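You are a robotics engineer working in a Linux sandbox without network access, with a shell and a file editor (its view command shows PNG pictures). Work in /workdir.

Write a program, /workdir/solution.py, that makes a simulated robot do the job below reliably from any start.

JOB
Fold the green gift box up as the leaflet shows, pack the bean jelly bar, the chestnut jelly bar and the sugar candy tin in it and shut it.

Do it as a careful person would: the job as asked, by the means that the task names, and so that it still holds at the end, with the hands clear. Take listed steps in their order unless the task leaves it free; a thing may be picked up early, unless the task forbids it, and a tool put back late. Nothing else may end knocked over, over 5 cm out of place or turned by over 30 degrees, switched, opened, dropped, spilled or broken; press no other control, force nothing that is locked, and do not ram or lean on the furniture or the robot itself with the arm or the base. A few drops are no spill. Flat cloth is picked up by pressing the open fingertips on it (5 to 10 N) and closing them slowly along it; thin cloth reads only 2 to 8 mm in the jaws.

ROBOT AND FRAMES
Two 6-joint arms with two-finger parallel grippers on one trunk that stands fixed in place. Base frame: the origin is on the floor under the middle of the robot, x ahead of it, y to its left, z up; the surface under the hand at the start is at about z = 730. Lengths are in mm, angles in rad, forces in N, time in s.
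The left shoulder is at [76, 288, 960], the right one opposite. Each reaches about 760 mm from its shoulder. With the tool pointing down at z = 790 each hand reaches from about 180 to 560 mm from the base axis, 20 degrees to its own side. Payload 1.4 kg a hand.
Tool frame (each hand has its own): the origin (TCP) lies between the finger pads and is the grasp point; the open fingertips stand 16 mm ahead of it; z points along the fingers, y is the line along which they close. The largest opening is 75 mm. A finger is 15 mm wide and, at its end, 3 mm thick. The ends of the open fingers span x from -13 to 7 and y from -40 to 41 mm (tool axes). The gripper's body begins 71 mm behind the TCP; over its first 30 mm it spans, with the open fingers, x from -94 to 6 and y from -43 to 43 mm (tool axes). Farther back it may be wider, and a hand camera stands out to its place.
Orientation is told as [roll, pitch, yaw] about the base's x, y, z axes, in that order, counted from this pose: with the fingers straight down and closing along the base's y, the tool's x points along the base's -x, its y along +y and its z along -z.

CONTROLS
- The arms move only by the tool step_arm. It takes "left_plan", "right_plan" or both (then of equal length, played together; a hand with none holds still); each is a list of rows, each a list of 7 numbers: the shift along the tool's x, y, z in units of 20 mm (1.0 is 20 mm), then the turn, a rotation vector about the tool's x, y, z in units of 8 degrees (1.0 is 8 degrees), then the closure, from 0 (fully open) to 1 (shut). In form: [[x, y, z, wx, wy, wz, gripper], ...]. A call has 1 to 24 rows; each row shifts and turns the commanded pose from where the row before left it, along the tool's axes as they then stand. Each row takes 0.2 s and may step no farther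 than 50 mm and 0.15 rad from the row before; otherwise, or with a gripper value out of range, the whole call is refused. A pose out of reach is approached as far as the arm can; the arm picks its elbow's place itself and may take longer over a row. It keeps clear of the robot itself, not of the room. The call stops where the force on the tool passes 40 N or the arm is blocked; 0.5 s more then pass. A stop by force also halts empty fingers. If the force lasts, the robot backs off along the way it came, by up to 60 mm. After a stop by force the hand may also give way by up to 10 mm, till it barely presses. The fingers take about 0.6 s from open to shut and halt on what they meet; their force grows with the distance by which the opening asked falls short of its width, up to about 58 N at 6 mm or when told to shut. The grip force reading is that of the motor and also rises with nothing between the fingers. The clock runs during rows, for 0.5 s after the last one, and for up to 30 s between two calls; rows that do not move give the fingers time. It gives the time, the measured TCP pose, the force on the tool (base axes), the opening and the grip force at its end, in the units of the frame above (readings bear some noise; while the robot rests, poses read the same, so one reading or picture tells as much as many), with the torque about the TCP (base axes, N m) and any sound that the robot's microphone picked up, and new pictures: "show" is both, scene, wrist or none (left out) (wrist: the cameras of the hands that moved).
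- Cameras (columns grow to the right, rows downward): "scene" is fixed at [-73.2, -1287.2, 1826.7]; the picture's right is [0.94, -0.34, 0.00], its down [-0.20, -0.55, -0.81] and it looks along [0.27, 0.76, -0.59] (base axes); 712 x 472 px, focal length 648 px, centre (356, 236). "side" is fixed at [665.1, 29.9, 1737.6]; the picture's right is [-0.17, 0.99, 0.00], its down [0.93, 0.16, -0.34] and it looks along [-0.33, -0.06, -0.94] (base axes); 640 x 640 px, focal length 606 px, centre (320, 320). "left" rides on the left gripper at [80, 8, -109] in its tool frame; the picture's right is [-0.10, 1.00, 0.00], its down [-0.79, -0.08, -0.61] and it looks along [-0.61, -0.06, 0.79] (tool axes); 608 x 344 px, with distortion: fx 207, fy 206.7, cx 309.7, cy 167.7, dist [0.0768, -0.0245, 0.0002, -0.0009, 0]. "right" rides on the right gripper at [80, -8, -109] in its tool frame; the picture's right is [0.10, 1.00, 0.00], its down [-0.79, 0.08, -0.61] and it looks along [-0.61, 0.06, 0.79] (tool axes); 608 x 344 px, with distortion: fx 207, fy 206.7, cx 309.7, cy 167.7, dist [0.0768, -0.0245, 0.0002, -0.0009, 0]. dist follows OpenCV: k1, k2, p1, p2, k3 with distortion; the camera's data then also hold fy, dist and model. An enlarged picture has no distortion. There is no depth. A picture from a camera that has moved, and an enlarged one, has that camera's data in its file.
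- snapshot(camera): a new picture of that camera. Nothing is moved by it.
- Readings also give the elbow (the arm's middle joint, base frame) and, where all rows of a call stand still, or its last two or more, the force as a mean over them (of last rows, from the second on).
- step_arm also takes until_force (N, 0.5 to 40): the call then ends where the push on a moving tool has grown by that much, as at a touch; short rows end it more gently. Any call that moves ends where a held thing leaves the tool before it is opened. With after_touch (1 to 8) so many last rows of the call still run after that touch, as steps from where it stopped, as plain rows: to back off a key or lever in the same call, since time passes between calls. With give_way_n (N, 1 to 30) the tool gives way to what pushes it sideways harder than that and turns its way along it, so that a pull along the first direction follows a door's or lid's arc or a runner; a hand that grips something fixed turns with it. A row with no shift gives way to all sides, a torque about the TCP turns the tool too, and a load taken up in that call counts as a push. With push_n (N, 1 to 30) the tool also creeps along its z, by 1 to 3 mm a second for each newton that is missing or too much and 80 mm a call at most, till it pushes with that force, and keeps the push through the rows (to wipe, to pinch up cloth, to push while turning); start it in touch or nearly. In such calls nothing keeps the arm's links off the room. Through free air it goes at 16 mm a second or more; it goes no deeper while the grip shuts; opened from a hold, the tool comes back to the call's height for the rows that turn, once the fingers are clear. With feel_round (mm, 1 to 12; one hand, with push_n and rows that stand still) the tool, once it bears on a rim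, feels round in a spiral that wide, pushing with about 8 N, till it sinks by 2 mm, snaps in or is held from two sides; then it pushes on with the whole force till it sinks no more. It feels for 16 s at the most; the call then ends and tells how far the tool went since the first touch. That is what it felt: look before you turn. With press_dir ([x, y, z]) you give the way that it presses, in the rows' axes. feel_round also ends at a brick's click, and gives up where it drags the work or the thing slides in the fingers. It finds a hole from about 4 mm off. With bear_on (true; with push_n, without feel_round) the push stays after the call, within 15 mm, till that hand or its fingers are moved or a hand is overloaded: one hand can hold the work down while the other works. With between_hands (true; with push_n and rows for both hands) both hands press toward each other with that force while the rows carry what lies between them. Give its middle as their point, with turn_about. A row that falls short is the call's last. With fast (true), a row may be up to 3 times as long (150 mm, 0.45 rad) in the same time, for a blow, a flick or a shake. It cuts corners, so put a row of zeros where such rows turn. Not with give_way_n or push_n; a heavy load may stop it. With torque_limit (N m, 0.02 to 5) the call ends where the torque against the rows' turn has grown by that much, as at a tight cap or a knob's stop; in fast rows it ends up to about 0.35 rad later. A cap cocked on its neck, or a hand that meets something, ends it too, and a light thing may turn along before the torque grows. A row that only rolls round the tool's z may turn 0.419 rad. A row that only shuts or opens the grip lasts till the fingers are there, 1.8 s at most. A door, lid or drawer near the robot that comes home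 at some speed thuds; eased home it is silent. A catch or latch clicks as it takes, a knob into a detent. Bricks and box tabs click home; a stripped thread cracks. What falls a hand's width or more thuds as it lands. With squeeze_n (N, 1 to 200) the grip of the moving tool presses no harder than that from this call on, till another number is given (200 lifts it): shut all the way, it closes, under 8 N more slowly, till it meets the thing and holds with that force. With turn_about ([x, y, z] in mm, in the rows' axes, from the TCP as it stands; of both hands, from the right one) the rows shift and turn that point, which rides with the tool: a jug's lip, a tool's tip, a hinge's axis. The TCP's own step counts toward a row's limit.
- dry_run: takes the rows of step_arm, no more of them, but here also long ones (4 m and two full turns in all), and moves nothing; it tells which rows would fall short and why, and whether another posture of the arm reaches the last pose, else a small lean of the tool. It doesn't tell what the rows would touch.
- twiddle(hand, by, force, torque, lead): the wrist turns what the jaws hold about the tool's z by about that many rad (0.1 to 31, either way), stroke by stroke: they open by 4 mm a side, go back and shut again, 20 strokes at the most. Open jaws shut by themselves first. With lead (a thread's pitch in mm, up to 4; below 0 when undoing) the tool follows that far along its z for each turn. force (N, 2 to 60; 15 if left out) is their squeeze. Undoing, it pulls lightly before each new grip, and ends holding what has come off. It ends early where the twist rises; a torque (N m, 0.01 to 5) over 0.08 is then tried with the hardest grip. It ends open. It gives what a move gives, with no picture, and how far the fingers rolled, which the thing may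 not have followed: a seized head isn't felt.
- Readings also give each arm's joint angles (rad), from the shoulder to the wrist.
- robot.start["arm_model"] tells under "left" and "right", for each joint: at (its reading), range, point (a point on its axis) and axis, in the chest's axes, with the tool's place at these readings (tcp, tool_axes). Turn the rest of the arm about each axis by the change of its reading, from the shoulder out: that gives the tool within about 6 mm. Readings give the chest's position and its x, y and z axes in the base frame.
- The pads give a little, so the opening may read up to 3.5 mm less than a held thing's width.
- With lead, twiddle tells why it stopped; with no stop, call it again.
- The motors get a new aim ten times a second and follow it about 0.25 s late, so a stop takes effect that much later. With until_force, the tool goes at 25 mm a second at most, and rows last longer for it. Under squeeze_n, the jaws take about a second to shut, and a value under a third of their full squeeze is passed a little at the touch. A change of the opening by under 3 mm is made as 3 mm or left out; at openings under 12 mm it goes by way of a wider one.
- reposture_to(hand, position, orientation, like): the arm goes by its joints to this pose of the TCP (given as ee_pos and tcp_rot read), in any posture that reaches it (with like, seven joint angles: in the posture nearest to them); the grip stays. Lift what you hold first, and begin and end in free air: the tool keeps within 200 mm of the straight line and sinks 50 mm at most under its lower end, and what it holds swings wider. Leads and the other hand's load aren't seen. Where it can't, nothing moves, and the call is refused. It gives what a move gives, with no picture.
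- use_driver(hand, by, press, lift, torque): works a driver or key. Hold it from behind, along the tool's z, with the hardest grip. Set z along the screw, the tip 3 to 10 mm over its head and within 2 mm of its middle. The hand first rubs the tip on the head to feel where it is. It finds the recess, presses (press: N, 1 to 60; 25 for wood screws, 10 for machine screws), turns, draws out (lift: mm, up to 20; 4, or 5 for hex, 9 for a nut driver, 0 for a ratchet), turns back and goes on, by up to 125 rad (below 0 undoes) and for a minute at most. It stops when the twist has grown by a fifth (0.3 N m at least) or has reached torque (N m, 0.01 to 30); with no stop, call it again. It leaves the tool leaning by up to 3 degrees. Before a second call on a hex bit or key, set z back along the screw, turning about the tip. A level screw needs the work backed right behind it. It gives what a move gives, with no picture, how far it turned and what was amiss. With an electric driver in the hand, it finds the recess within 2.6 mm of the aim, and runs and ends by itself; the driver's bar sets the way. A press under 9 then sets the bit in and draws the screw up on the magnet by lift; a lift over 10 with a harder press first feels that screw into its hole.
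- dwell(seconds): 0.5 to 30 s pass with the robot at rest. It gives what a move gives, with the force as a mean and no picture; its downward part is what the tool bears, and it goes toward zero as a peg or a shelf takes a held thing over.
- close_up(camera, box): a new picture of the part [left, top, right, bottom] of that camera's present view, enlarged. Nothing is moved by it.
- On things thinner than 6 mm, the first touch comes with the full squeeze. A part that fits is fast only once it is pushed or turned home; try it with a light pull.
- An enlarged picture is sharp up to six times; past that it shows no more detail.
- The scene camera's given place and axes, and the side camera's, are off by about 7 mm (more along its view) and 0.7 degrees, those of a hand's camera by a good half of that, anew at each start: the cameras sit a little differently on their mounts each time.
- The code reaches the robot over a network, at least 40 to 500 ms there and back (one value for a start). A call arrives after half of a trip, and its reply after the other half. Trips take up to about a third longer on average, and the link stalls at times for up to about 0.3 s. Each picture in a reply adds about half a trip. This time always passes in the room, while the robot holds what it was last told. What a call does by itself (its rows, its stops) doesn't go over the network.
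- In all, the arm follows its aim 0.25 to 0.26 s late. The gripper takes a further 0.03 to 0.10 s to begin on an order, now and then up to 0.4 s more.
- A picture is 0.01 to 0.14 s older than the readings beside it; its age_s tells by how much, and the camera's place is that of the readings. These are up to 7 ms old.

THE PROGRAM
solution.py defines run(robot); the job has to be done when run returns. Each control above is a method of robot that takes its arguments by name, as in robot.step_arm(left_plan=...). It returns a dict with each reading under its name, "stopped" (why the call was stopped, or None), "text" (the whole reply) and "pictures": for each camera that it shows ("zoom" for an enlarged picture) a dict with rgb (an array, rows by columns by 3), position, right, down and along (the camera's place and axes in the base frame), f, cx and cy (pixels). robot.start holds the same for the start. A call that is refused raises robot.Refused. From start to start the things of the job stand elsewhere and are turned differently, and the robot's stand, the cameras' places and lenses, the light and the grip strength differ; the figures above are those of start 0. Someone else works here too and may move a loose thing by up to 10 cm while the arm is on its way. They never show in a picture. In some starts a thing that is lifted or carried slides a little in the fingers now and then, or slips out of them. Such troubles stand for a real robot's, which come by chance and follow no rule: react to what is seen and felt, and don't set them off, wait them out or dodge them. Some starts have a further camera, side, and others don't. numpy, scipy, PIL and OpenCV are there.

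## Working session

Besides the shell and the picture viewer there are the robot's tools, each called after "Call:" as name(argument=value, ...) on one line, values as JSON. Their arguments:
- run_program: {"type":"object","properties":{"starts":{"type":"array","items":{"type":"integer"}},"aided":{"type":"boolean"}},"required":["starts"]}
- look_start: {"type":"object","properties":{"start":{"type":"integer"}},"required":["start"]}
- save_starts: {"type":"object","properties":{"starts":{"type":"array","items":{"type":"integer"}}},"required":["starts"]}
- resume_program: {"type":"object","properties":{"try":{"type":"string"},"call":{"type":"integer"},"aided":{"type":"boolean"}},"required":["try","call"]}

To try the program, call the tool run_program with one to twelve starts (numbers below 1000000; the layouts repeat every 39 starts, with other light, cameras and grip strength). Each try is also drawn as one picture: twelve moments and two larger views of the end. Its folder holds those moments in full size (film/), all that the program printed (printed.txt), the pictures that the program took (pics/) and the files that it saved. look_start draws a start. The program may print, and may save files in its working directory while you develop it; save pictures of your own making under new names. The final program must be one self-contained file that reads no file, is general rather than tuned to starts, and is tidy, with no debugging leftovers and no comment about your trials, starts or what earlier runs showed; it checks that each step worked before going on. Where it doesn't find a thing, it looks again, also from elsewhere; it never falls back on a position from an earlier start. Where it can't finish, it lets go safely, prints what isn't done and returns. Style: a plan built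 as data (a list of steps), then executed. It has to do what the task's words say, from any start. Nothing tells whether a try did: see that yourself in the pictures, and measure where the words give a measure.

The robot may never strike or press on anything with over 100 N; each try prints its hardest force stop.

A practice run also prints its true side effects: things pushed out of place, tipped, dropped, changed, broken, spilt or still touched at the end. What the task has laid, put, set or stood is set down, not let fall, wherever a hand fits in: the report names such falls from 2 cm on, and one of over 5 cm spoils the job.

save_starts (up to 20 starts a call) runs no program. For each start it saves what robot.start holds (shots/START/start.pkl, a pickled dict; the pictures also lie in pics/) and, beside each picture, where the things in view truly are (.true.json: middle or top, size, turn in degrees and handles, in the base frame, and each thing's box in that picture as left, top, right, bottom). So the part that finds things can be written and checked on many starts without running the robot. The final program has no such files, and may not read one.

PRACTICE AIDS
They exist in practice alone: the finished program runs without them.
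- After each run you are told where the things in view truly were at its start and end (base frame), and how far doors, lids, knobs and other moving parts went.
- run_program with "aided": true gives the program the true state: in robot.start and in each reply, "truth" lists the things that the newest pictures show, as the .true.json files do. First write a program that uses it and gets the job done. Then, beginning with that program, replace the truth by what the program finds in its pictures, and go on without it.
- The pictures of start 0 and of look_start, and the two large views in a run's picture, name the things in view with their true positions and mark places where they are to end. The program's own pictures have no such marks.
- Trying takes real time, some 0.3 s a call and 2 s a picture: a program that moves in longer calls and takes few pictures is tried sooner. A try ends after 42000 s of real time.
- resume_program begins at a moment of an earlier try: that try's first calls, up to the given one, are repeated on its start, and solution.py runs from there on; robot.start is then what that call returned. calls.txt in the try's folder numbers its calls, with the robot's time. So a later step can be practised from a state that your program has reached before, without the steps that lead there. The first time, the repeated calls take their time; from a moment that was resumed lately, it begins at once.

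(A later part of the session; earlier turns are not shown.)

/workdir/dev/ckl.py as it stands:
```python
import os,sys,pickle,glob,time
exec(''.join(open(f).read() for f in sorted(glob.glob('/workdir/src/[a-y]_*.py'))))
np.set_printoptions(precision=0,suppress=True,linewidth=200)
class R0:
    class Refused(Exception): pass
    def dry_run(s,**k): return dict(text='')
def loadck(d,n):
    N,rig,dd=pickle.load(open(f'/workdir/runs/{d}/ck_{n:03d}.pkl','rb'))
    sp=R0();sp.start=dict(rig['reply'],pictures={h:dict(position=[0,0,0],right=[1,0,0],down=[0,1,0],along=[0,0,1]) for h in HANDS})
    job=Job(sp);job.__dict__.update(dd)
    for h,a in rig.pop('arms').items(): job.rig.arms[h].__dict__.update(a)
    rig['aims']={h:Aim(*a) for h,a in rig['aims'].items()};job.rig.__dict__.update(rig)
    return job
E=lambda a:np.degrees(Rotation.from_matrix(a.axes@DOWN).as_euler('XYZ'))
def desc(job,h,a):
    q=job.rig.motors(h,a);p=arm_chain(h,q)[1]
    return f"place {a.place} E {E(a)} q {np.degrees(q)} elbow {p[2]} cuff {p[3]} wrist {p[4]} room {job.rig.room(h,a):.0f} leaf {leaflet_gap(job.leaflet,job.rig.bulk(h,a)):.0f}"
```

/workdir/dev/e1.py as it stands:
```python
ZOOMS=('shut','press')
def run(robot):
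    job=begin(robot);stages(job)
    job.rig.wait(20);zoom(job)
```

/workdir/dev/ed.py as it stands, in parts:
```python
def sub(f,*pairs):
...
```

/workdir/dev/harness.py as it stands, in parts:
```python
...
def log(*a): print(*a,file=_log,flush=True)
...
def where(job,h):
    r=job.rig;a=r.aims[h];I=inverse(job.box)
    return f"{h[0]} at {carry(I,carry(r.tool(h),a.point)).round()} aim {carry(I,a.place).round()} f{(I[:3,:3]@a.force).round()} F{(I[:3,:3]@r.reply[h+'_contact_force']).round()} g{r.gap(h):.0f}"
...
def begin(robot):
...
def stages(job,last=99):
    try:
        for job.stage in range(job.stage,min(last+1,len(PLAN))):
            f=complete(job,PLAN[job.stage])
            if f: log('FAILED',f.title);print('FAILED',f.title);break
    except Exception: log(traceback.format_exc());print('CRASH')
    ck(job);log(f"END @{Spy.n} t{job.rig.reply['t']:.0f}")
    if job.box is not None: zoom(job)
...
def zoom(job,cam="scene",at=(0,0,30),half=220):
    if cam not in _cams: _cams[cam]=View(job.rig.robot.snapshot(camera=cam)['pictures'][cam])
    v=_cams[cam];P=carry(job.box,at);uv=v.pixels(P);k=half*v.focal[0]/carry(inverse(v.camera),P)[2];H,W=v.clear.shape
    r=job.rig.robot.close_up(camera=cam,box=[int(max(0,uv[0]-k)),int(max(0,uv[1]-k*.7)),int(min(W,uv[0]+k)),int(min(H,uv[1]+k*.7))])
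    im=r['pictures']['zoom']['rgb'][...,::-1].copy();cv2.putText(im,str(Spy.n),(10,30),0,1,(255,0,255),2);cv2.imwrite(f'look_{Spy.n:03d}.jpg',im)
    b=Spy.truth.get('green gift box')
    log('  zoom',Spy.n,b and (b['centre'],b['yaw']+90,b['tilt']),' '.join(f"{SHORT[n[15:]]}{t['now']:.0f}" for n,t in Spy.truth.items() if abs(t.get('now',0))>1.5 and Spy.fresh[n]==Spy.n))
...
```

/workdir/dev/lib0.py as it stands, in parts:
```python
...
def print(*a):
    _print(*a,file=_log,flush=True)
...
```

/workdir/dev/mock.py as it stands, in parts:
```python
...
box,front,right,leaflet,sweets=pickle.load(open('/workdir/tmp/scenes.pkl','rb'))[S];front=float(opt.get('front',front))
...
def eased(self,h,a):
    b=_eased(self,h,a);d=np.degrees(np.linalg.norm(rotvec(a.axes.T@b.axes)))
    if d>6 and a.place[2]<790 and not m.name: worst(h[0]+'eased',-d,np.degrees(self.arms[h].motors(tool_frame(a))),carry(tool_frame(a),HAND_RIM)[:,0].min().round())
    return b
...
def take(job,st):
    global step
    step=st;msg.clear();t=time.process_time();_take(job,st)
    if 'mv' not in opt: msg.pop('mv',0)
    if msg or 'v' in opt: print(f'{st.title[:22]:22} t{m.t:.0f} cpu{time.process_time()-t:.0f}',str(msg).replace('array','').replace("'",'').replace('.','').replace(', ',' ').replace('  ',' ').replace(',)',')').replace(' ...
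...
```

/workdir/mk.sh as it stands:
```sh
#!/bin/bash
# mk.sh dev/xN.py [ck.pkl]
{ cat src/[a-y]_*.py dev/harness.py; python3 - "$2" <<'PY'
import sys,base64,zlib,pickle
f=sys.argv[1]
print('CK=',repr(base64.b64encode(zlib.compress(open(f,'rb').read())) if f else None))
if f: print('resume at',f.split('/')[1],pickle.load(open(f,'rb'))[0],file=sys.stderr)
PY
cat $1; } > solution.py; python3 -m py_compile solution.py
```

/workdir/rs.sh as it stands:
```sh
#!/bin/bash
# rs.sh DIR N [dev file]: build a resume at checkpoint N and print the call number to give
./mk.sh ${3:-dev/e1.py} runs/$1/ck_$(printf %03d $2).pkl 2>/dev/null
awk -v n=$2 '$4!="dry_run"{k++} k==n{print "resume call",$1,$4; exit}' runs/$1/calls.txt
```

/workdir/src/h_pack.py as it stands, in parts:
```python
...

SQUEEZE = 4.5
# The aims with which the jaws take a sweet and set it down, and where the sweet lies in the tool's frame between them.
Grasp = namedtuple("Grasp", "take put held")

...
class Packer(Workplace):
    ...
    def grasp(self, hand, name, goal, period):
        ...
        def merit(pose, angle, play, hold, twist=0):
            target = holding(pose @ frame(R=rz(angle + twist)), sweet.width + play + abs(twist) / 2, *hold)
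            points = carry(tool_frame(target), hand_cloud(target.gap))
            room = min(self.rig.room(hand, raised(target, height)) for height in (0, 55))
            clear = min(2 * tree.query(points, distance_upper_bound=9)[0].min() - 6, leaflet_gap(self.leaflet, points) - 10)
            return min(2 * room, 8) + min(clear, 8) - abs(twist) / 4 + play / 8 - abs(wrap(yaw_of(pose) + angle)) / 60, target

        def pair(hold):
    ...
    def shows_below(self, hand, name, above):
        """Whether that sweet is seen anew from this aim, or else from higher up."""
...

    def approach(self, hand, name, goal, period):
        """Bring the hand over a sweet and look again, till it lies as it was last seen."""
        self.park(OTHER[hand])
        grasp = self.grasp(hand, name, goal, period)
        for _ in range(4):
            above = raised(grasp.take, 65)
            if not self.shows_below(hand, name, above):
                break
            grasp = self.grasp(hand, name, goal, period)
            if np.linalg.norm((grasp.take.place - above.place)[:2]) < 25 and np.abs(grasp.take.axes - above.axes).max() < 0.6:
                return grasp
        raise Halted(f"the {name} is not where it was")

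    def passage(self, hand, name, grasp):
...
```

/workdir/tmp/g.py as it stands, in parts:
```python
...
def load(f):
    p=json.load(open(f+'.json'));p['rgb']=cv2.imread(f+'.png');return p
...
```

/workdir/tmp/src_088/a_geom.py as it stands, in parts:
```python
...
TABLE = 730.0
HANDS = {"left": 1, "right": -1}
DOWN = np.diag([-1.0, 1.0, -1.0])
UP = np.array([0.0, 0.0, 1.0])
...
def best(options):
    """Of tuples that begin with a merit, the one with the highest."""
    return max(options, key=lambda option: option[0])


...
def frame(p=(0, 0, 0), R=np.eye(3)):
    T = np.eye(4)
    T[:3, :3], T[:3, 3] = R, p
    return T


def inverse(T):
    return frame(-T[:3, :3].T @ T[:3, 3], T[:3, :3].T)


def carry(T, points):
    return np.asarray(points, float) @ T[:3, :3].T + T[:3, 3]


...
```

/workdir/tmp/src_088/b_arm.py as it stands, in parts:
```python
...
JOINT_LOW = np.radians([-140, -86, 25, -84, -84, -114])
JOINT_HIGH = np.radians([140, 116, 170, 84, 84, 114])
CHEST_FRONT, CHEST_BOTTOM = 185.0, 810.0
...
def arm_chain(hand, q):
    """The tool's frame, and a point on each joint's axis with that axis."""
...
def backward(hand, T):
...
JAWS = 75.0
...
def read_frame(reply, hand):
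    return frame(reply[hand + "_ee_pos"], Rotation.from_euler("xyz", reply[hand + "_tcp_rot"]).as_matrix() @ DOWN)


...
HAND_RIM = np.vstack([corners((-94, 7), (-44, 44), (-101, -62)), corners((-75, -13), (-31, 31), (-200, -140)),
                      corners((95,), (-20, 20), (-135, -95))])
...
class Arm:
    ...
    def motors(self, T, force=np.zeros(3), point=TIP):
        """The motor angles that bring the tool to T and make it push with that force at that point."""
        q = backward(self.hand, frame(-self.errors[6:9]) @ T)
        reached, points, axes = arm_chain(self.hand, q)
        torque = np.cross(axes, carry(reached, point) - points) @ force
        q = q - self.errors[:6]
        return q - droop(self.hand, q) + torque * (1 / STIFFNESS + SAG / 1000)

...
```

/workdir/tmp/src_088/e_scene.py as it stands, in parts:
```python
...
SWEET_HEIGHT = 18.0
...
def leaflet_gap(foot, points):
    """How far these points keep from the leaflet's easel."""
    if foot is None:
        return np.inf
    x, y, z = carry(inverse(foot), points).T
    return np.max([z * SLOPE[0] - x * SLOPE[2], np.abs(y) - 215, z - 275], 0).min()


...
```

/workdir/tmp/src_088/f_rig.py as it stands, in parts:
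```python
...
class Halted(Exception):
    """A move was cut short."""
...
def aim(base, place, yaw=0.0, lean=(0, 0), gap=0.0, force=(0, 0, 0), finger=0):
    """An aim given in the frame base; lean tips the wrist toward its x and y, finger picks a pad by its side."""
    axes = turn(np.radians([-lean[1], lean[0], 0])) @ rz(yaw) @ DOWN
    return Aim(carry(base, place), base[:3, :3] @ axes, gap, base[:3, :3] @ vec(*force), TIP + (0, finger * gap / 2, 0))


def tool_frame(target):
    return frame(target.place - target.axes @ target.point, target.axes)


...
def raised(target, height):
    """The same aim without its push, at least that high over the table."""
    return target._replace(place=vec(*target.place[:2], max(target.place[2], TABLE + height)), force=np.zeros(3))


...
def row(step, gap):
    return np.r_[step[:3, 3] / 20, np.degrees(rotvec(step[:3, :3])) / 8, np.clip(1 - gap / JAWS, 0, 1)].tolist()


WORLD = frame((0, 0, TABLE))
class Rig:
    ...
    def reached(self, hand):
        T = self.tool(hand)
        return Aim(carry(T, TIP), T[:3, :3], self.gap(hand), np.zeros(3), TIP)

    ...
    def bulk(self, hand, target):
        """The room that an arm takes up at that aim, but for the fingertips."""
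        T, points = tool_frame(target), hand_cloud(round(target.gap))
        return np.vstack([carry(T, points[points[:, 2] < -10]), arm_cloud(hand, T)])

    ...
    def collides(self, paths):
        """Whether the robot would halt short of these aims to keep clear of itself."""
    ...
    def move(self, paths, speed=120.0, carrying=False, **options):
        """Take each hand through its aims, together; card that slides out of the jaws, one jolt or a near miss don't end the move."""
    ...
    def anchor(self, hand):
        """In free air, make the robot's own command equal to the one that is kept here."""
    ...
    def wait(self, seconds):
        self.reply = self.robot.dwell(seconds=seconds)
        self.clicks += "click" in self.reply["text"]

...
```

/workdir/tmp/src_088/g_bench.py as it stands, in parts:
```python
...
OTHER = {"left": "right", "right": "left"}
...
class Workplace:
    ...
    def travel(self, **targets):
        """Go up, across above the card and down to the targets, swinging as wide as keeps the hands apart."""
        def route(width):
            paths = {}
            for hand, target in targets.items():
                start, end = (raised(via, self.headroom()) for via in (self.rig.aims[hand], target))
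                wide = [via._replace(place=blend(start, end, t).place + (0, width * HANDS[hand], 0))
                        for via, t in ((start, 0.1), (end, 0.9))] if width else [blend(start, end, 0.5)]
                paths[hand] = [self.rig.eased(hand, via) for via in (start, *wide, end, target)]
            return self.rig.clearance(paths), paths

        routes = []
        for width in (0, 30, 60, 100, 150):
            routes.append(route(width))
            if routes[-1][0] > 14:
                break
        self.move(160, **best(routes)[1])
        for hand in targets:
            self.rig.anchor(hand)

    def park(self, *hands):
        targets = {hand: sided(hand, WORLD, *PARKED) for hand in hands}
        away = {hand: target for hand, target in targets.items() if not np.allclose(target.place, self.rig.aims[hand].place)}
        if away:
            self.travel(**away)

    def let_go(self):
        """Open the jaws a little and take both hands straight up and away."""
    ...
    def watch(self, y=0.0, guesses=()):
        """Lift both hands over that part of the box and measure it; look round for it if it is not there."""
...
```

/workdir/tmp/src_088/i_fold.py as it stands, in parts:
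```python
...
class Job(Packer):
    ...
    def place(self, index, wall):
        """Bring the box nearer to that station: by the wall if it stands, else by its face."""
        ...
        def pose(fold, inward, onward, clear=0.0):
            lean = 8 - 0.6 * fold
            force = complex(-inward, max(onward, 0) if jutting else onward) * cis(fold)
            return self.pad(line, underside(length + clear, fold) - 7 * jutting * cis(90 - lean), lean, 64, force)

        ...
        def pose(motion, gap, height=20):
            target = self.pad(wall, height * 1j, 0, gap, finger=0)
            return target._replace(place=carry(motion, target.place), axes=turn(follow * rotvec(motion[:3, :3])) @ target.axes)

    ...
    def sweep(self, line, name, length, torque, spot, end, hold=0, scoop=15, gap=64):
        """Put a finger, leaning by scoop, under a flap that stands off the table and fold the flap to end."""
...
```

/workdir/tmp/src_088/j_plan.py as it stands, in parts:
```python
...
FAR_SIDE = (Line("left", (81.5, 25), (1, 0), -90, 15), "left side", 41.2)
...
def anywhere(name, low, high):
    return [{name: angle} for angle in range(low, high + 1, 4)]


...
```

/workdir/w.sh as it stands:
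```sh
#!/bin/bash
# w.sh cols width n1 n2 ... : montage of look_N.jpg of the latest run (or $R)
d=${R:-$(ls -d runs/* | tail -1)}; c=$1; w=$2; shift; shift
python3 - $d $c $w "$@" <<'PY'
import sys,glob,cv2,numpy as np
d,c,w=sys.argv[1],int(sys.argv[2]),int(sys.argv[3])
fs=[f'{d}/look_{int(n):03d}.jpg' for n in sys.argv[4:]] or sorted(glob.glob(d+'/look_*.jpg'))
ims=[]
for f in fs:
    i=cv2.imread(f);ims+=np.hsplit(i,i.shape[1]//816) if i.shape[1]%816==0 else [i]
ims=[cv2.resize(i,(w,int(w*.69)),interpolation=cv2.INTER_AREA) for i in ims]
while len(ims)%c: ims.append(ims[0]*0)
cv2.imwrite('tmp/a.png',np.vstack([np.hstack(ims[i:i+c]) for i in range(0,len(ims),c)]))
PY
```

View /workdir/tmp/a.png

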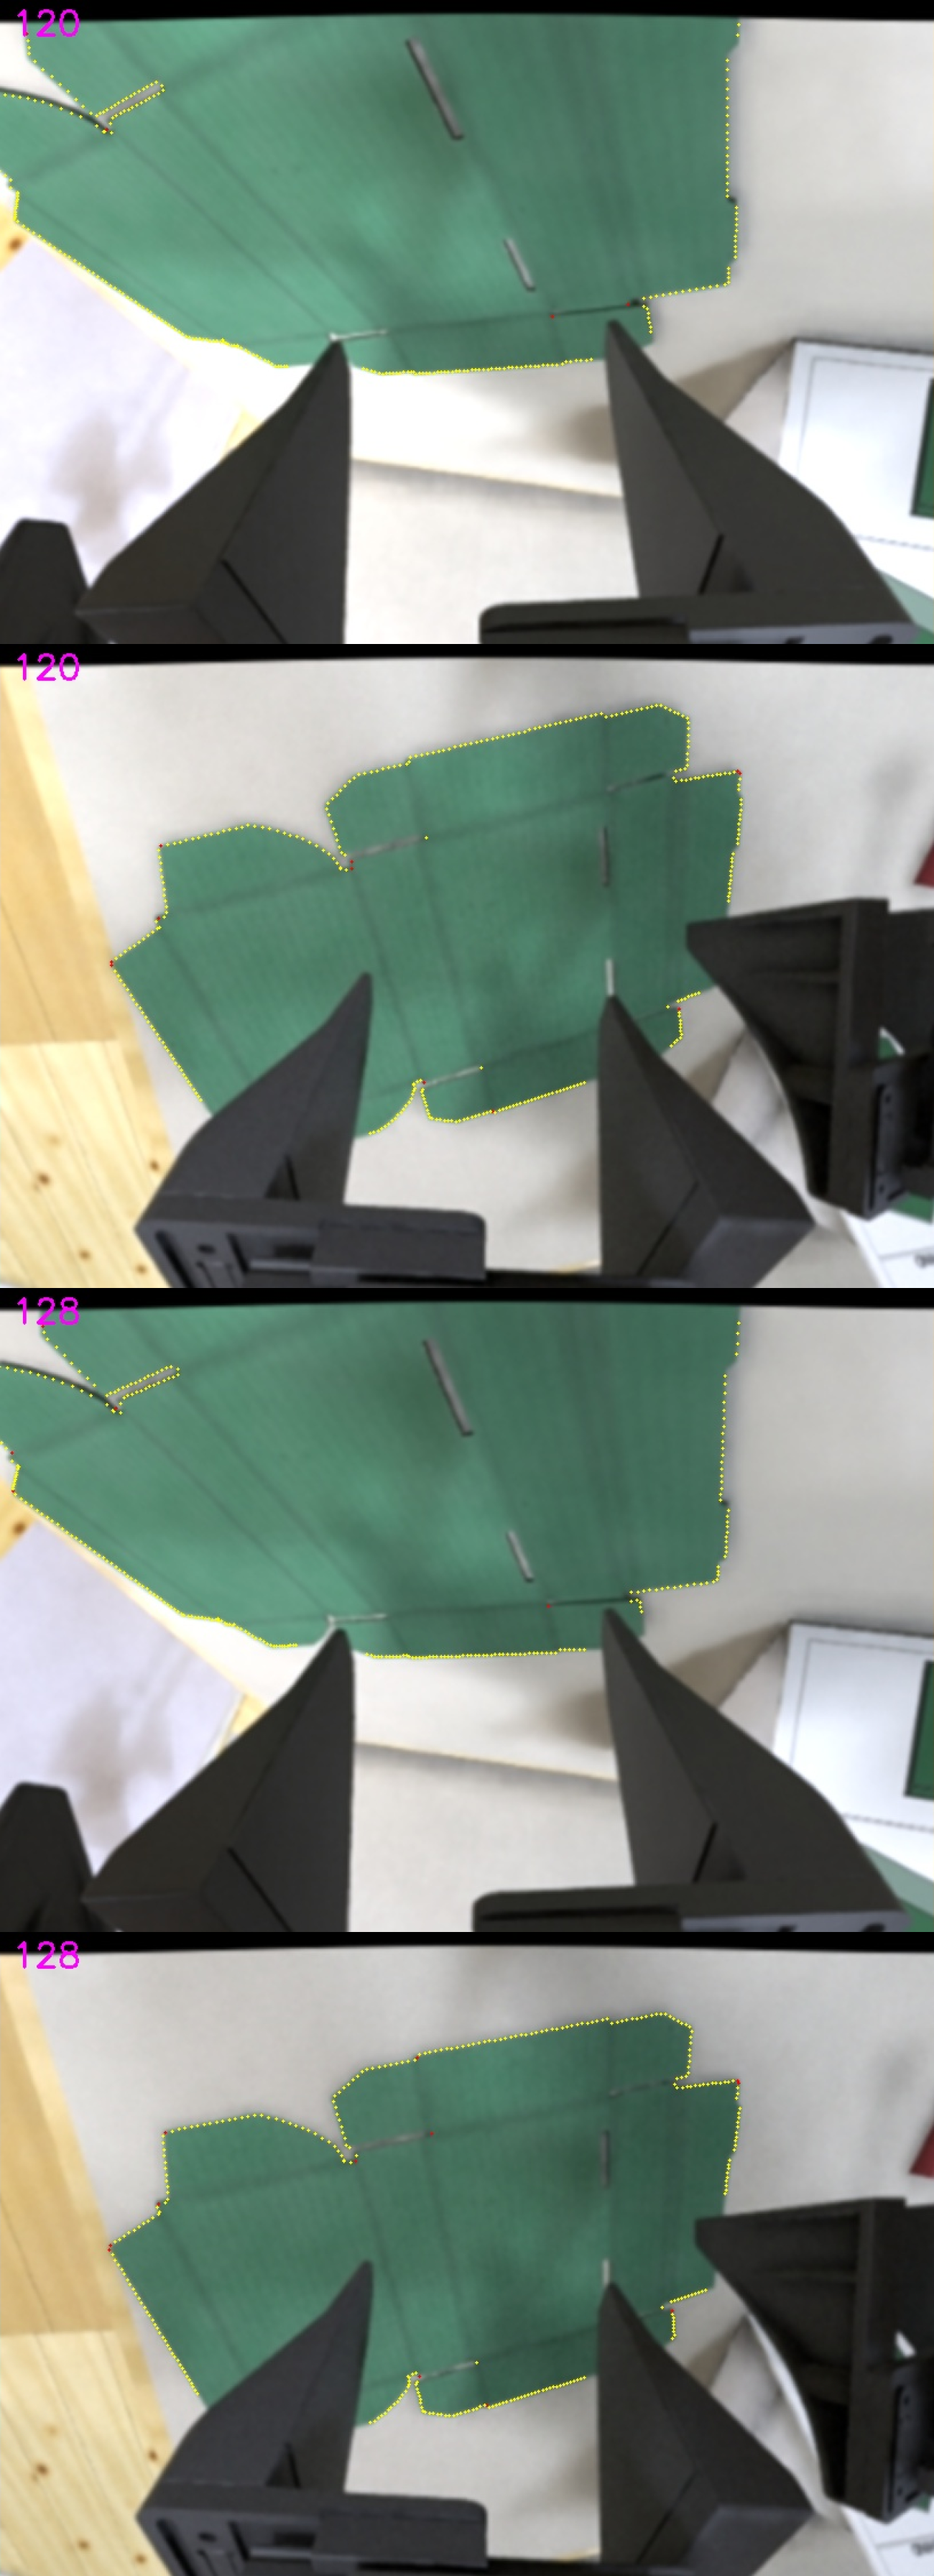

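```bash
cd /workdir; cat > dev/e8.py <<'EOF'
def run(robot):
    job=begin(robot);rig=job.rig;rig.wait(0.5)
    for h,a in rig.arms.items(): a.command=read_frame(rig.reply,h);a.adrift=True;rig.anchor(h)
    rig.aims={h:rig.reached(h) for h in HANDS}
    job.watch(0,anywhere('left side',0,24))
    class Stop(Exception): pass
    tr=job.travel
    def travel(**t):
        try: tr(**t)
        finally:
            log(' | '.join(where(job,h) for h in HANDS),rig.reply['left_joint angles'],rig.motors('left',rig.aims['left']).round(3).tolist())
            zoom(job,'scene',(-100,120,100),160)
            try: zoom(job,'side',(-100,120,100),160)
            except Exception: pass
        raise Stop
    job.travel=travel
    try: job.sweep(*FAR_SIDE,135,(0,-25),148,8)
    except (Stop,Halted): pass
    job.travel=tr
    job.let_go()
    # probe the body limit
    rng=np.random.default_rng(0);out=[]
    for k in range(500):
        hand=('left','right')[k%2];s=HANDS[hand]
        for _ in range(200):
            a=aim(WORLD,(rng.uniform(150,290),s*rng.uniform(-20,420),rng.uniform(4,130)),s*rng.uniform(-140,120),(rng.uniform(-20,45),s*rng.uniform(-30,35)),JAWS)
            T=tool_frame(a);q=backward(hand,T)
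            if np.degrees(np.minimum(q-JOINT_LOW,JOINT_HIGH-q)).min()>3 and carry(T,HAND_RIM)[:,0].min()<235: break
        far=frame((150,0,0))@T
        poses=[rig.arms[hand].command,far]+[frame((d,0,0))@T for d in np.arange(60,-61,-6)]
        try: txt=robot.dry_run(**{hand+'_plan':[row(inverse(a)@b,JAWS) for a,b in zip(poses,poses[1:])]})['text']
        except robot.Refused as e: txt='REF '+str(e)
        out.append((hand,T,txt))
    pickle.dump(out,open('probe.pkl','wb'));log(*[o[2] for o in out[:3]])
EOF
./rs.sh 088_start55 120 dev/e8.py
```

```text
resume call 161 snapshot
```

Call:
resume_program(try="088_start55", call=161, aided=true)

```text
start 55: the program ran to its end; ended at 350 s after 517 calls; force stops 0; side effects: none; picture: runs/089_start55/film.png
truly, at the start (base frame, mm): green gift box middle [322.0, 27.0, 731.0], turned -109.0 degrees; bean jelly bar middle [241.0, 302.0, 739.0], turned 149.0 degrees; green gift box inside top [324.0, 26.0, 733.0], turned -109.0 degrees; chestnut jelly bar middle [401.0, 359.0, 739.0], turned -171.0 degrees; sugar candy tin middle [350.0, -218.0, 739.0], turned 16.0 degrees; green gift box right side middle [290.0, -70.0, 731.0], turned to 0.0 degrees (shut 90.0, open 0.0); green gift box right front ear middle [213.0, -44.0, 731.0], turned to -0.0 degrees (shut 90.0, open 0.0); green gift box front wall middle [247.0, 52.0, 731.0], turned to -0.0 degrees (shut 90.0, open 0.0); green gift box right back ear middle [365.0, -95.0, 731.0], turned to 0.0 degrees (shut 90.0, open 0.0); green gift box wall top middle [224.0, 60.0, 731.0], turned to -0.0 degrees (shut 90.0, open 0.0); green gift box inner wall middle [202.0, 67.0, 731.0], turned to 0.0 degrees (shut 90.0, open 0.0);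 green gift box back wall middle [398.0, 1.0, 731.0], turned to -0.0 degrees (shut 90.0, open 0.0); green gift box left front ear middle [278.0, 149.0, 731.0], turned to -0.0 degrees (shut 90.0, open 0.0); green gift box right lid wing middle [441.0, -111.0, 731.0], turned to 0.0 degrees (shut 90.0, open 0.0); green gift box left side middle [355.0, 123.0, 731.0], turned to 0.0 degrees (shut 90.0, open 0.0); green gift box lid middle [469.0, -23.0, 731.0], turned to -0.0 degrees (shut 90.0, open 0.0)
truly, at the end (base frame, mm): green gift box middle [398.0, -39.0, 732.0], turned -164.0 degrees; bean jelly bar middle [312.0, 291.0, 739.0], turned 179.0 degrees; green gift box inside top [398.0, -41.0, 733.0], turned -164.0 degrees; chestnut jelly bar middle [401.0, 359.0, 739.0], turned -171.0 degrees; sugar candy tin middle [306.0, 361.0, 739.0], turned 2.0 degrees; green gift box right lid wing middle [351.0, -215.0, 732.0], turned to 0.1 degrees (shut 90.0, open 0.0); green gift box lid flap middle [458.0, -255.0, 732.0], turned to 0.0 degrees (shut 90.0, open 0.0); green gift box lid middle [439.0, -188.0, 732.0], turned to 0.1 degrees (shut 90.0, open 0.0); green gift box right back ear middle [321.0, -143.0, 732.0], turned to 0.0 degrees (shut 90.0, open 0.0); gift box leaflet middle [578.0, 367.0, 863.0], turned -94.0 degrees; green gift box back wall middle [419.0, -116.0, 732.0], turned to -0.0 degrees (shut 90.0, open 0.0); green gift box inner wall middle [364.0, 83.0, 733.0], turned to 0.0 degrees (shut 90.0, open 0.0); green gift box left lid wing middle [528.0, -166.0, 732.0], turned to 1.4 degrees (shut 90.0, open 0.0); green gift box wall top middle [370.0, 60.0, 732.0], turned to -0.0 degrees (shut 90.0, open 0.0); green gift box right side middle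 [299.0, -67.0, 732.0], turned to 1.3 degrees (shut 90.0, open 0.0); green gift box left front ear middle [474.0, 66.0, 737.0], turned to 1.1 degrees (shut 90.0, open 0.0)
truly, parts that move: green gift box right side turns from 90 (shut) to 0 (open) degrees: 0 at the start, 0 to 6.6 on the way, 1.3 at the end; green gift box right front ear turns from 90 (shut) to 0 (open) degrees: -0 at the start, -0 to -0 on the way, 0 at the end; green gift box front wall turns from 90 (shut) to 0 (open) degrees: -0 at the start, -0 to 2.1 on the way, 1 at the end; green gift box right back ear turns from 90 (shut) to 0 (open) degrees: 0 at the start, 0 to 0 on the way, 0 at the end; green gift box wall top turns from 90 (shut) to 0 (open) degrees: -0 at the start, -0 to -0 on the way, -0 at the end; green gift box inner wall turns from 90 (shut) to 0 (open) degrees: 0 at the start, 0 to 0 on the way, 0 at the end; green gift box back wall turns from 90 (shut) to 0 (open) degrees: -0 at the start, -0 to 11.2 on the way, -0 at the end; green gift box left front ear turns from 90 (shut) to 0 (open) degrees: -0 at the start, -0 to 1.1 on the way, 1.1 at the end
```

```bash
cd /workdir; cat runs/089_start55/log.txt | cut -c1-600; ls runs/089_start55; R=runs/089_start55 ./w.sh 2 1300 $(ls runs/089_start55 | grep look | tail -2 | tr -dc '0-9\n')
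```

```text
  look 126 589/16 [388. -39.] -74 d[-10.   2.]0 t0 LS12 RW4(0)
l at [-14. 143.  34.] aim [-25. 133.  14.] f[0. 0. 0.] F[-6. -6.  3.] g63 | r at [24. -1. 17.] aim [25.  0. 17.] f[0. 0. 0.] F[2. 1. 1.] g0 [0.545, 1.299, 0.0, 0.494, 1.182, 1.21, -0.759] [-0.544, 1.346, 0.478, 1.22, -0.365, -0.759]
  zoom 129 ([397.0, -40.0, 744.0], -73.0, 9) LS8
  zoom 131 ([397.0, -40.0, 731.0], -74.0, 0) LS10
      . 132 l at [-12. 115.  72.] aim [-16. 112.  70.] f[0. 0. 0.] F[ 4.  4. -0.] g73 | r at [24.  2. 69.] aim [24.  1. 70.] f[0. 0. 0.] F[-0.  1. -0.] g10
left hand would fall short: row 9, 10, 11, 12, 13, 14, 15, 16, 17, 18, 19, 20, 21, 22 (row 9: the arm would meet the robot's body; short by 3.0 mm and 0.0 rad; no clear posture reaches the last pose from here) right hand would fall short: row 22 (row 22: the arm would meet the robot's body; short by 8.0 mm and 0.0 rad; no clear posture reaches the last pose from here; it does with the tool turned by [-0.349, 0.384, 0.017] rad about the base axes) left hand would fall short: row 17, 18, 19, 20, 21, 22 (row 17: the arm would meet the robot's body; short by 8.0 mm and 0.0 rad; no clear posture re
calls.txt
film
film.png
log.txt
look_126.jpg
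look_129.jpg
look_131.jpg
pics
printed.txt
probe.pkl
solution.py
v_126.pkl
```

View /workdir/tmp/a.png

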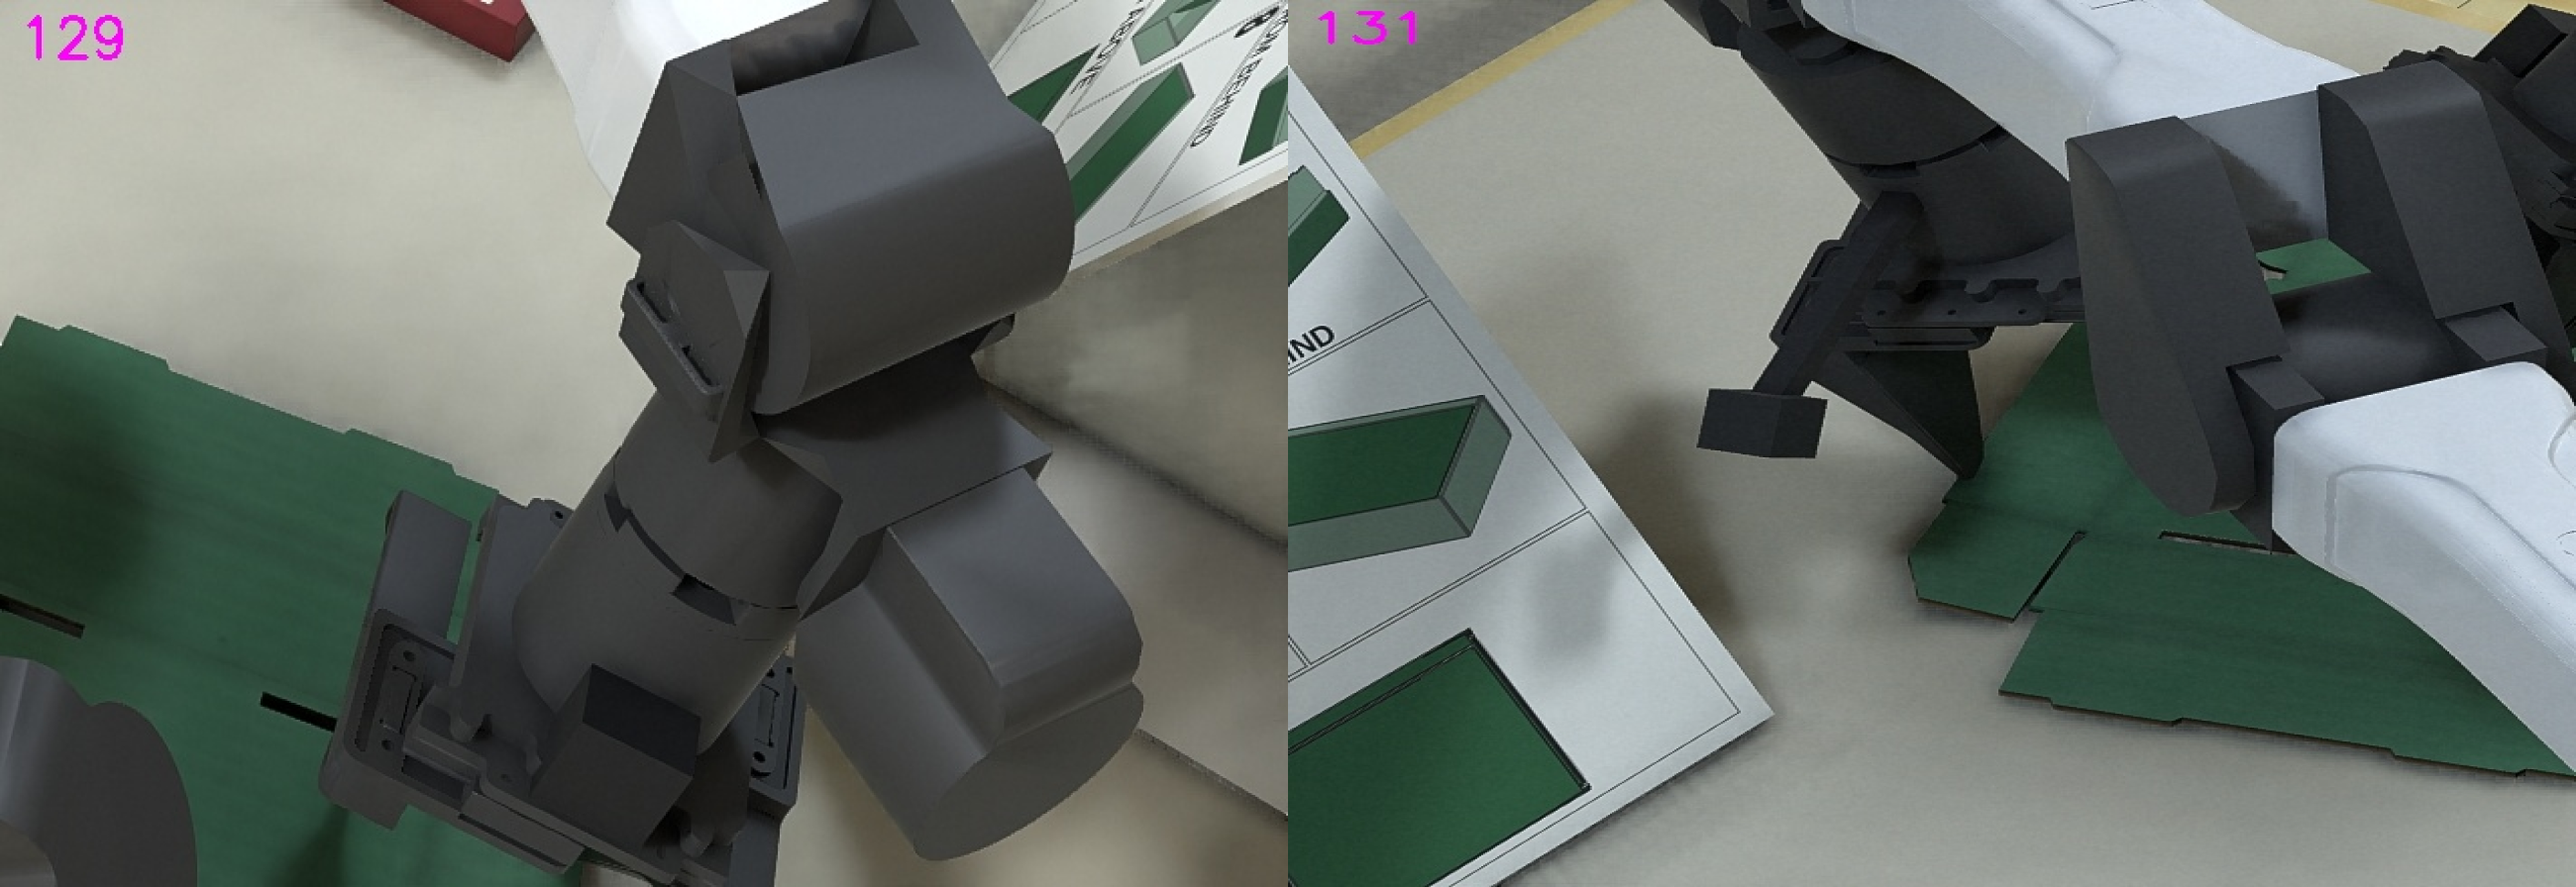

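```bash
cd /workdir; cat > dev/t2.py <<'EOF'
exec(open('dev/ckl.py').read())
P=pickle.load(open('runs/089_start55/probe.pkl','rb'))
ds=np.arange(60,-61,-6);D=[]
for h,T,txt in P:
    m=re.search(r"\(row (\d+): ([^;]*); short by ([\d.]+)",txt)
    if not m: 
        if 'REF' not in txt: D.append((h,frame((-60,0,0))@T,0))
        continue
    r=int(m[1])
    if r<=2 or 'body' not in m[2]: continue
    D.append((h,frame((ds[r-2]+min(6,float(m[3])),0,0))@T,1))
print(len(D),sum(d[2] for d in D))
def chest(T):
    rim=carry(T,HAND_RIM);c=np.maximum(rim[:,0]-CHEST_FRONT,CHEST_BOTTOM-rim[:,2]);return c.min(),c.argmin()
v=np.array([chest(T) for h,T,k in D if k])
print(np.percentile(v[:,0],[0,5,25,50,75,90,95,99,100]))
for i in np.unique(v[:,1]).astype(int): print(HAND_RIM[i],(v[:,1]==i).sum(),np.percentile(v[v[:,1]==i,0],[0,25,50,75,100]))
pickle.dump(D,open('tmp/body.pkl','wb'))
for h,T,k in D:
    if k and chest(T)[0]>15: print(h,T[:3,3],np.degrees(Rotation.from_matrix(T[:3,:3]@DOWN).as_euler('XYZ')),chest(T),np.degrees(backward(h,T)),arm_chain(h,backward(h,T))[1][3:5].ravel())
EOF
python3 dev/t2.py | head -80
```

```text
409 353
[-147.  -99.  -62.  -33.  -11.   -3.    3.   22.   30.]
[ -94.  -44. -101.] 10 [-131.  -44.  -17.  -11.   -4.]
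[-94. -44. -62.] 32 [-85. -31.  -8.  -3.  14.]
[ -94.   44. -101.] 11 [-85. -35. -19. -10.  -3.]
[-94.  44. -62.] 27 [-64. -26. -10.  -4.  10.]
[   7.  -44. -101.] 1 [-29. -29. -29. -29. -29.]
[  7. -44. -62.] 17 [-42.  -4.  -2.   1.  30.]
[   7.   44. -101.] 3 [-33. -30. -27. -17.  -6.]
[  7.  44. -62.] 21 [-17.  -9.  -2.   9.  26.]
[ -75.  -31. -200.] 9 [-43. -39. -28. -25. -15.]
[ -75.   31. -200.] 2 [-42. -37. -33. -29. -24.]
[ -13.  -31. -200.] 5 [-48. -30. -26. -22. -21.]
[ -13.   31. -200.] 3 [-50. -41. -32. -32. -32.]
[  95.  -20. -135.] 49 [-147.  -88.  -72.  -36.   -6.]
[ 95. -20. -95.] 57 [-105.  -66.  -45.  -25.   18.]
[  95.   20. -135.] 55 [-141.  -88.  -71.  -42.  -12.]
[ 95.  20. -95.] 51 [-98. -44. -33. -17.  22.]
right [ 207. -339.  844.] [-30.  35.  88.] (np.float64(21.999119377507697), np.int64(7)) [ 15.  29. 126.  68. -14.  57.] [ 354. -220.  991.  305. -233.  938.]
left [200.  44. 849.] [-24.  43.  48.] (np.float64(22.0742477537853), np.int64(19)) [-34.  39. 108.  64. -39.  62.] [366.  94. 993. 335. 115. 929.]
left [198. 228. 770.] [ -3.  36. -62.] (np.float64(15.197160478801663), np.int64(5)) [-23.  37. 125.  51. -15. -45.] [349. 180. 956. 312. 195. 894.]
left [204. 355. 797.] [-12.  44. -85.] (np.float64(29.779293438224983), np.int64(5)) [  8.  34. 124.  67.  -3. -99.] [373. 344. 973. 322. 337. 921.]
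left [207. 280. 781.] [-5. 39. 80.] (np.float64(25.69985106520818), np.int64(7)) [  8.  36. 127.  57.   1.  71.] [363. 340. 959. 316. 334. 902.]
right [ 206. -245.  799.] [ -9.  36. -70.] (np.float64(22.885256526436933), np.int64(5)) [  8.  30. 127.  61.  -3. -82.] [ 361. -259.  988.  317. -265.  930.]
right [ 204. -359.  825.] [ -8.  36. -56.] (np.float64(18.46216517164956), np.int64(17)) [-17.  27. 123.  63. -16. -47.] [ 360. -389. 1011.  321. -378.  949.]
```

```bash
cd /workdir; cat > dev/t3.py <<'EOF'
exec(open('dev/ckl.py').read())
np.set_printoptions(precision=1)
D=pickle.load(open('tmp/body.pkl','rb'))
Ts=np.array([T for h,T,k in D if k and abs(T[1,3])<340]);print(len(Ts))
def dist(p,Ts,n=15):
    x0,z0,z1,ax,az,bx,bz,r=p
    pts=np.linspace((ax,0,az),(bx,0,bz),n);W=np.einsum('tij,nj->tni',Ts[:,:3,:3],pts)+Ts[:,None,:3,3]
    d=np.hypot(np.maximum(W[...,0]-x0,0),np.maximum(np.maximum(z0-W[...,2],W[...,2]-z1),0))
    return d.min(1)-r
for init in ([170,810,890,-44,-166,0,0,50],[150,830,890,-44,-166,-20,-20,70],[180,800,900,0,-166,0,0,40]):
    f=least_squares(lambda p:dist(p,Ts),init,loss='soft_l1',f_scale=2);print(f.x,np.percentile(f.fun,[0,1,5,25,50,75,95,99,100]))
for h,T,k in D:
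    if k and abs(T[1,3])<340:
        d=dist(f.x,T[None])[0]
        if d>6: print(h,T[:3,3],np.degrees(Rotation.from_matrix(T[:3,:3]@DOWN).as_euler('XYZ')),round(d),np.degrees(backward(h,T)))
EOF
python3 dev/t3.py | head -50
```

```text
276
[ 258.9  776.9  925.5   12.5 -159.   -43.5  -20.5    0. ] [-0. -0. -0. -0. -0. -0. -0. -0. -0.]
[ 190.3  796.5  863.7  -19.4 -142.2  -29.5  -29.7   34.7] [-28.8 -24.7 -17.6  -6.8   0.    4.8  22.1  51.2  58. ]
[ 278.1  777.7  913.7  -23.7 -166.2  -21.4  -26.2   -0. ] [0. 0. 0. 0. 0. 0. 0. 0. 0.]
```

```bash
cd /workdir; cat > dev/t3.py <<'EOF'
exec(open('dev/ckl.py').read())
np.set_printoptions(precision=1)
D=pickle.load(open('tmp/body.pkl','rb'))
Ts=np.array([T for h,T,k in D if k and abs(T[1,3])<340]);print(len(Ts))
def sd(W,x0,z0,z1):
    a=W[...,0]-x0;b=np.maximum(z0-W[...,2],W[...,2]-z1)
    return np.hypot(np.maximum(a,0),np.maximum(b,0))+np.minimum(np.maximum(a,b),0)
def dist(p,Ts):
    S=p[3:].reshape(-1,4);W=np.einsum('tij,nj->tni',Ts[:,:3,:3],S[:,:3])+Ts[:,None,:3,3]
    return (sd(W,*p[:3])-S[:,3]).min(1)
rng=np.random.default_rng(1);res=[]
for k in range(40):
    n=rng.integers(3,7)
    init=np.r_[175,815,890,np.c_[rng.uniform(-70,10,n),rng.uniform(-25,25,n),np.linspace(-150,5,n),rng.uniform(25,60,n)].ravel()]
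    f=least_squares(lambda p:np.r_[dist(p,Ts),(p[0]-175)/3],init,loss='soft_l1',f_scale=2,max_nfev=100);res.append((f.cost,f))
res.sort(key=lambda r:r[0])
for c,f in res[:4]: print(round(c),f.x[:3],f.x[3:].reshape(-1,4).tolist().__repr__()[:0],np.percentile(f.fun,[0,1,5,25,50,75,95,99,100]));print(f.x[3:].reshape(-1,4))
EOF
python3 dev/t3.py | head -50
```

```text
276
1474 [142.7 799.7 845. ]  [-22.  -13.4  -6.6  -2.1  -0.    2.1   8.4  26.   54.8]
[[  89.1   -0.9 -120.4   33.4]
 [  15.3   13.3 -153.5  -20.7]
 [ -48.8    0.8  -77.6   93.1]
 [  -0.3   36.    -0.8   35.3]
 [  -1.4  -34.3    2.4   34.1]
 [   0.4  -51.5  -47.2   32.1]]
1531 [155.8 793.5 851. ]  [-22.1 -19.5  -9.3  -2.2   0.1   2.4   7.4  24.   45.2]
[[  88.3   -3.  -118.9   21.1]
 [ -33.8   -1.1  -68.7   76.7]
 [ -76.1   -0.8  -87.9   71.3]
 [  -0.2   35.4    1.6   20.9]
 [  -0.2  -35.1   10.7   16.8]]
1636 [150.3 791.1 849.3]  [-20.7 -15.7 -10.7  -2.5   0.    2.7   9.1  23.4  49.1]
[[  89.1   -2.3 -119.4   25.6]
 [ -40.4   -0.7  -74.8   85.9]
 [  -0.8  -35.9    2.5   24.9]
 [   0.1   36.5    4.4   24.5]]
1636 [150.  791.4 849.4]  [-20.7 -15.7 -10.7  -2.6  -0.    2.8   9.1  23.3  49. ]
[[  88.1   -2.3 -120.5   26.7]
 [ -40.4   -0.7  -75.1   86.2]
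 [  -0.8  -36.     2.3   25.2]
 [   0.1   36.4    4.1   24.9]]
```

```bash
cd /workdir; cat > tmp/ed1.py <<'EOF'
exec(open('dev/ed.py').read())
sub('g','''        self.move(160, **best(routes)[1])
        for hand in targets:
''','''        paths = best(routes)[1]
        self.move(160, **{hand: path[:-1] for hand, path in paths.items()})
        if any(path[-1].place[2] < path[-2].place[2] for path in paths.values()):
            self.move(80, **{hand: path[-1:] for hand, path in paths.items()})
        for hand in targets:
''')
sub('h','''SQUEEZE = 4.5
''','''SQUEEZE = 4.5
IN_THE_OPEN = 260.0  # from this x on, the robot's chest is not in the way of a grasp
''',
'''            clear = min(2 * tree.query(points, distance_upper_bound=9)[0].min() - 6, leaflet_gap(self.leaflet, points) - 10)
''','''            clear = min(2 * tree.query(points, distance_upper_bound=9)[0].min() - 6,
                        leaflet_gap(self.leaflet, self.rig.bulk(hand, target)) - 10)
''',
'''    def approach(self, hand, name, goal, period):
        """Bring the hand over a sweet and look again, till it lies as it was last seen."""
        self.park(OTHER[hand])
        grasp = self.grasp(hand, name, goal, period)
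        for _ in range(4):
            above = raised(grasp.take, 65)
            if not self.shows_below(hand, name, above):
                break
            grasp = self.grasp(hand, name, goal, period)
            if np.linalg.norm((grasp.take.place - above.place)[:2]) < 25 and np.abs(grasp.take.axes - above.axes).max() < 0.6:
                return grasp
        raise Halted(f"the {name} is not where it was")
''','''    def cramped(self, hand, name, take):
        """Whether the robot's chest keeps the jaws from standing level astride that sweet."""
        return self.sweets[name][0, 3] < IN_THE_OPEN - 15 and (
            abs(take.axes[2, 1]) > 0.2 or self.rig.collides({hand: [self.rig.eased(hand, raised(take, 65)), take]}))

    def draw_out(self, hand, name):
        """Press lightly on a sweet and drag it away from the chest."""
        poses = self.sweets[name], frame((IN_THE_OPEN - self.sweets[name][0, 3], 0, 0)) @ self.sweets[name]
        near, far = (aim(WORLD, pose[:3, 3] + (SWEET_HEIGHT - TABLE) * UP, 0, (30, 0), 8, (1, 0, -3)) for pose in poses)
        self.travel(**{hand: raised(far, 50)})
        self.move(30, **{hand: [raised(near, 30), raised(near, 0), near, far, raised(far, 0), raised(far, 50)]})
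        self.sweets[name] = poses[1]

    def approach(self, hand, name, goal, period):
        """Bring the hand over a sweet and look again, till it lies as it was last seen."""
        self.park(OTHER[hand])
        above = None
        for _ in range(6):
            grasp = self.grasp(hand, name, goal, period)
            if self.cramped(hand, name, grasp.take):
                self.draw_out(hand, name)
                above = None
            elif above and np.linalg.norm((grasp.take.place - above.place)[:2]) < 25 and np.abs(grasp.take.axes - above.axes).max() < 0.6:
                return grasp
            elif not self.shows_below(hand, name, above := raised(grasp.take, 65)):
                break
        raise Halted(f"the {name} is not where it was")
''')
EOF
python3 tmp/ed1.py; cat dev/ed.py; python3 dev/mock.py 16 last=1 mv=1; python3 dev/mock.py 9 last=1 mv=1
cat > dev/e9.py <<'EOF'
ZOOMS=()
def run(robot):
    job=begin(robot);rig=job.rig;rig.wait(0.5)
    for h,a in rig.arms.items(): a.command=read_frame(rig.reply,h);a.adrift=True;rig.anchor(h)
    rig.aims={h:rig.reached(h) for h in HANDS}
    stages(job,1)
EOF
./rs.sh 088_start41 72 dev/e9.py
```

```text
def sub(f,*pairs):
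    import glob
    p=glob.glob(f'/workdir/src/{f}*.py')[0] if '/' not in f else '/workdir/'+f;s=open(p).read()
    for a,b in zip(pairs[::2],pairs[1::2]):
        if isinstance(a,tuple):
            assert s.count(a[0])==1,(s.count(a[0]),a[0]);i=s.index(a[0]);j=s.index(a[1],i+1) if a[1] else len(s);s=s[:i]+b+s[j:]
        else:
            assert s.count(a)==1,(s.count(a),a);s=s.replace(a,b)
    open(p,'w').write(s)
== 16 front 158.0 stations [array([386., -54.]), array([418.,  92.]), array([418.,  54.])]
set the bean jelly bar t24 cpu4 {mv: (l [241 302] -31 [ 15 24 -34] 54 > [290 305  0] [-0 28 0] 46 h 14)}
set the sugar candy ti t47 cpu2 {mv: (r [ 350 -218] 16 [ -0  0 -14] 71 > [426  0  3] [-0 0 0] 63 h 15)}
set the sugar candy ti t76 cpu2 {lleaf: (12) mv: (l [428  0] 0 [-0 0 0] 71 > [394 296  0] [-0 0 0] 63 h 15)}
t 95
== 9 front 130.0 stations [array([386.,  11.]), array([418.,  92.]), array([418.,  92.])]
set the bean jelly bar t28 cpu7 {mv: (l [306 262] -43 [ -0  0 -43] 54 > [310 389  0] [-0 0 0] 46 h 13)}
set the bean jelly bar t48 cpu4 {mv: (l [195 269] -25 [ 3 33 -6] 64 > [314 293  0] [-0 28 0] 46 h 15)}
set the sugar candy ti t72 cpu2 {mv: (r [ 313 -154] -34 [-0 0 -4] 71 > [366  4  3] [-0 0 0] 63 h 15)}
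set the sugar candy ti t100 cpu2 {mv: (l [368  4] 0 [-0 0 0] 71 > [438 292  0] [-0 0 0] 63 h 15)}
t 136
resume call 99 snapshot
```

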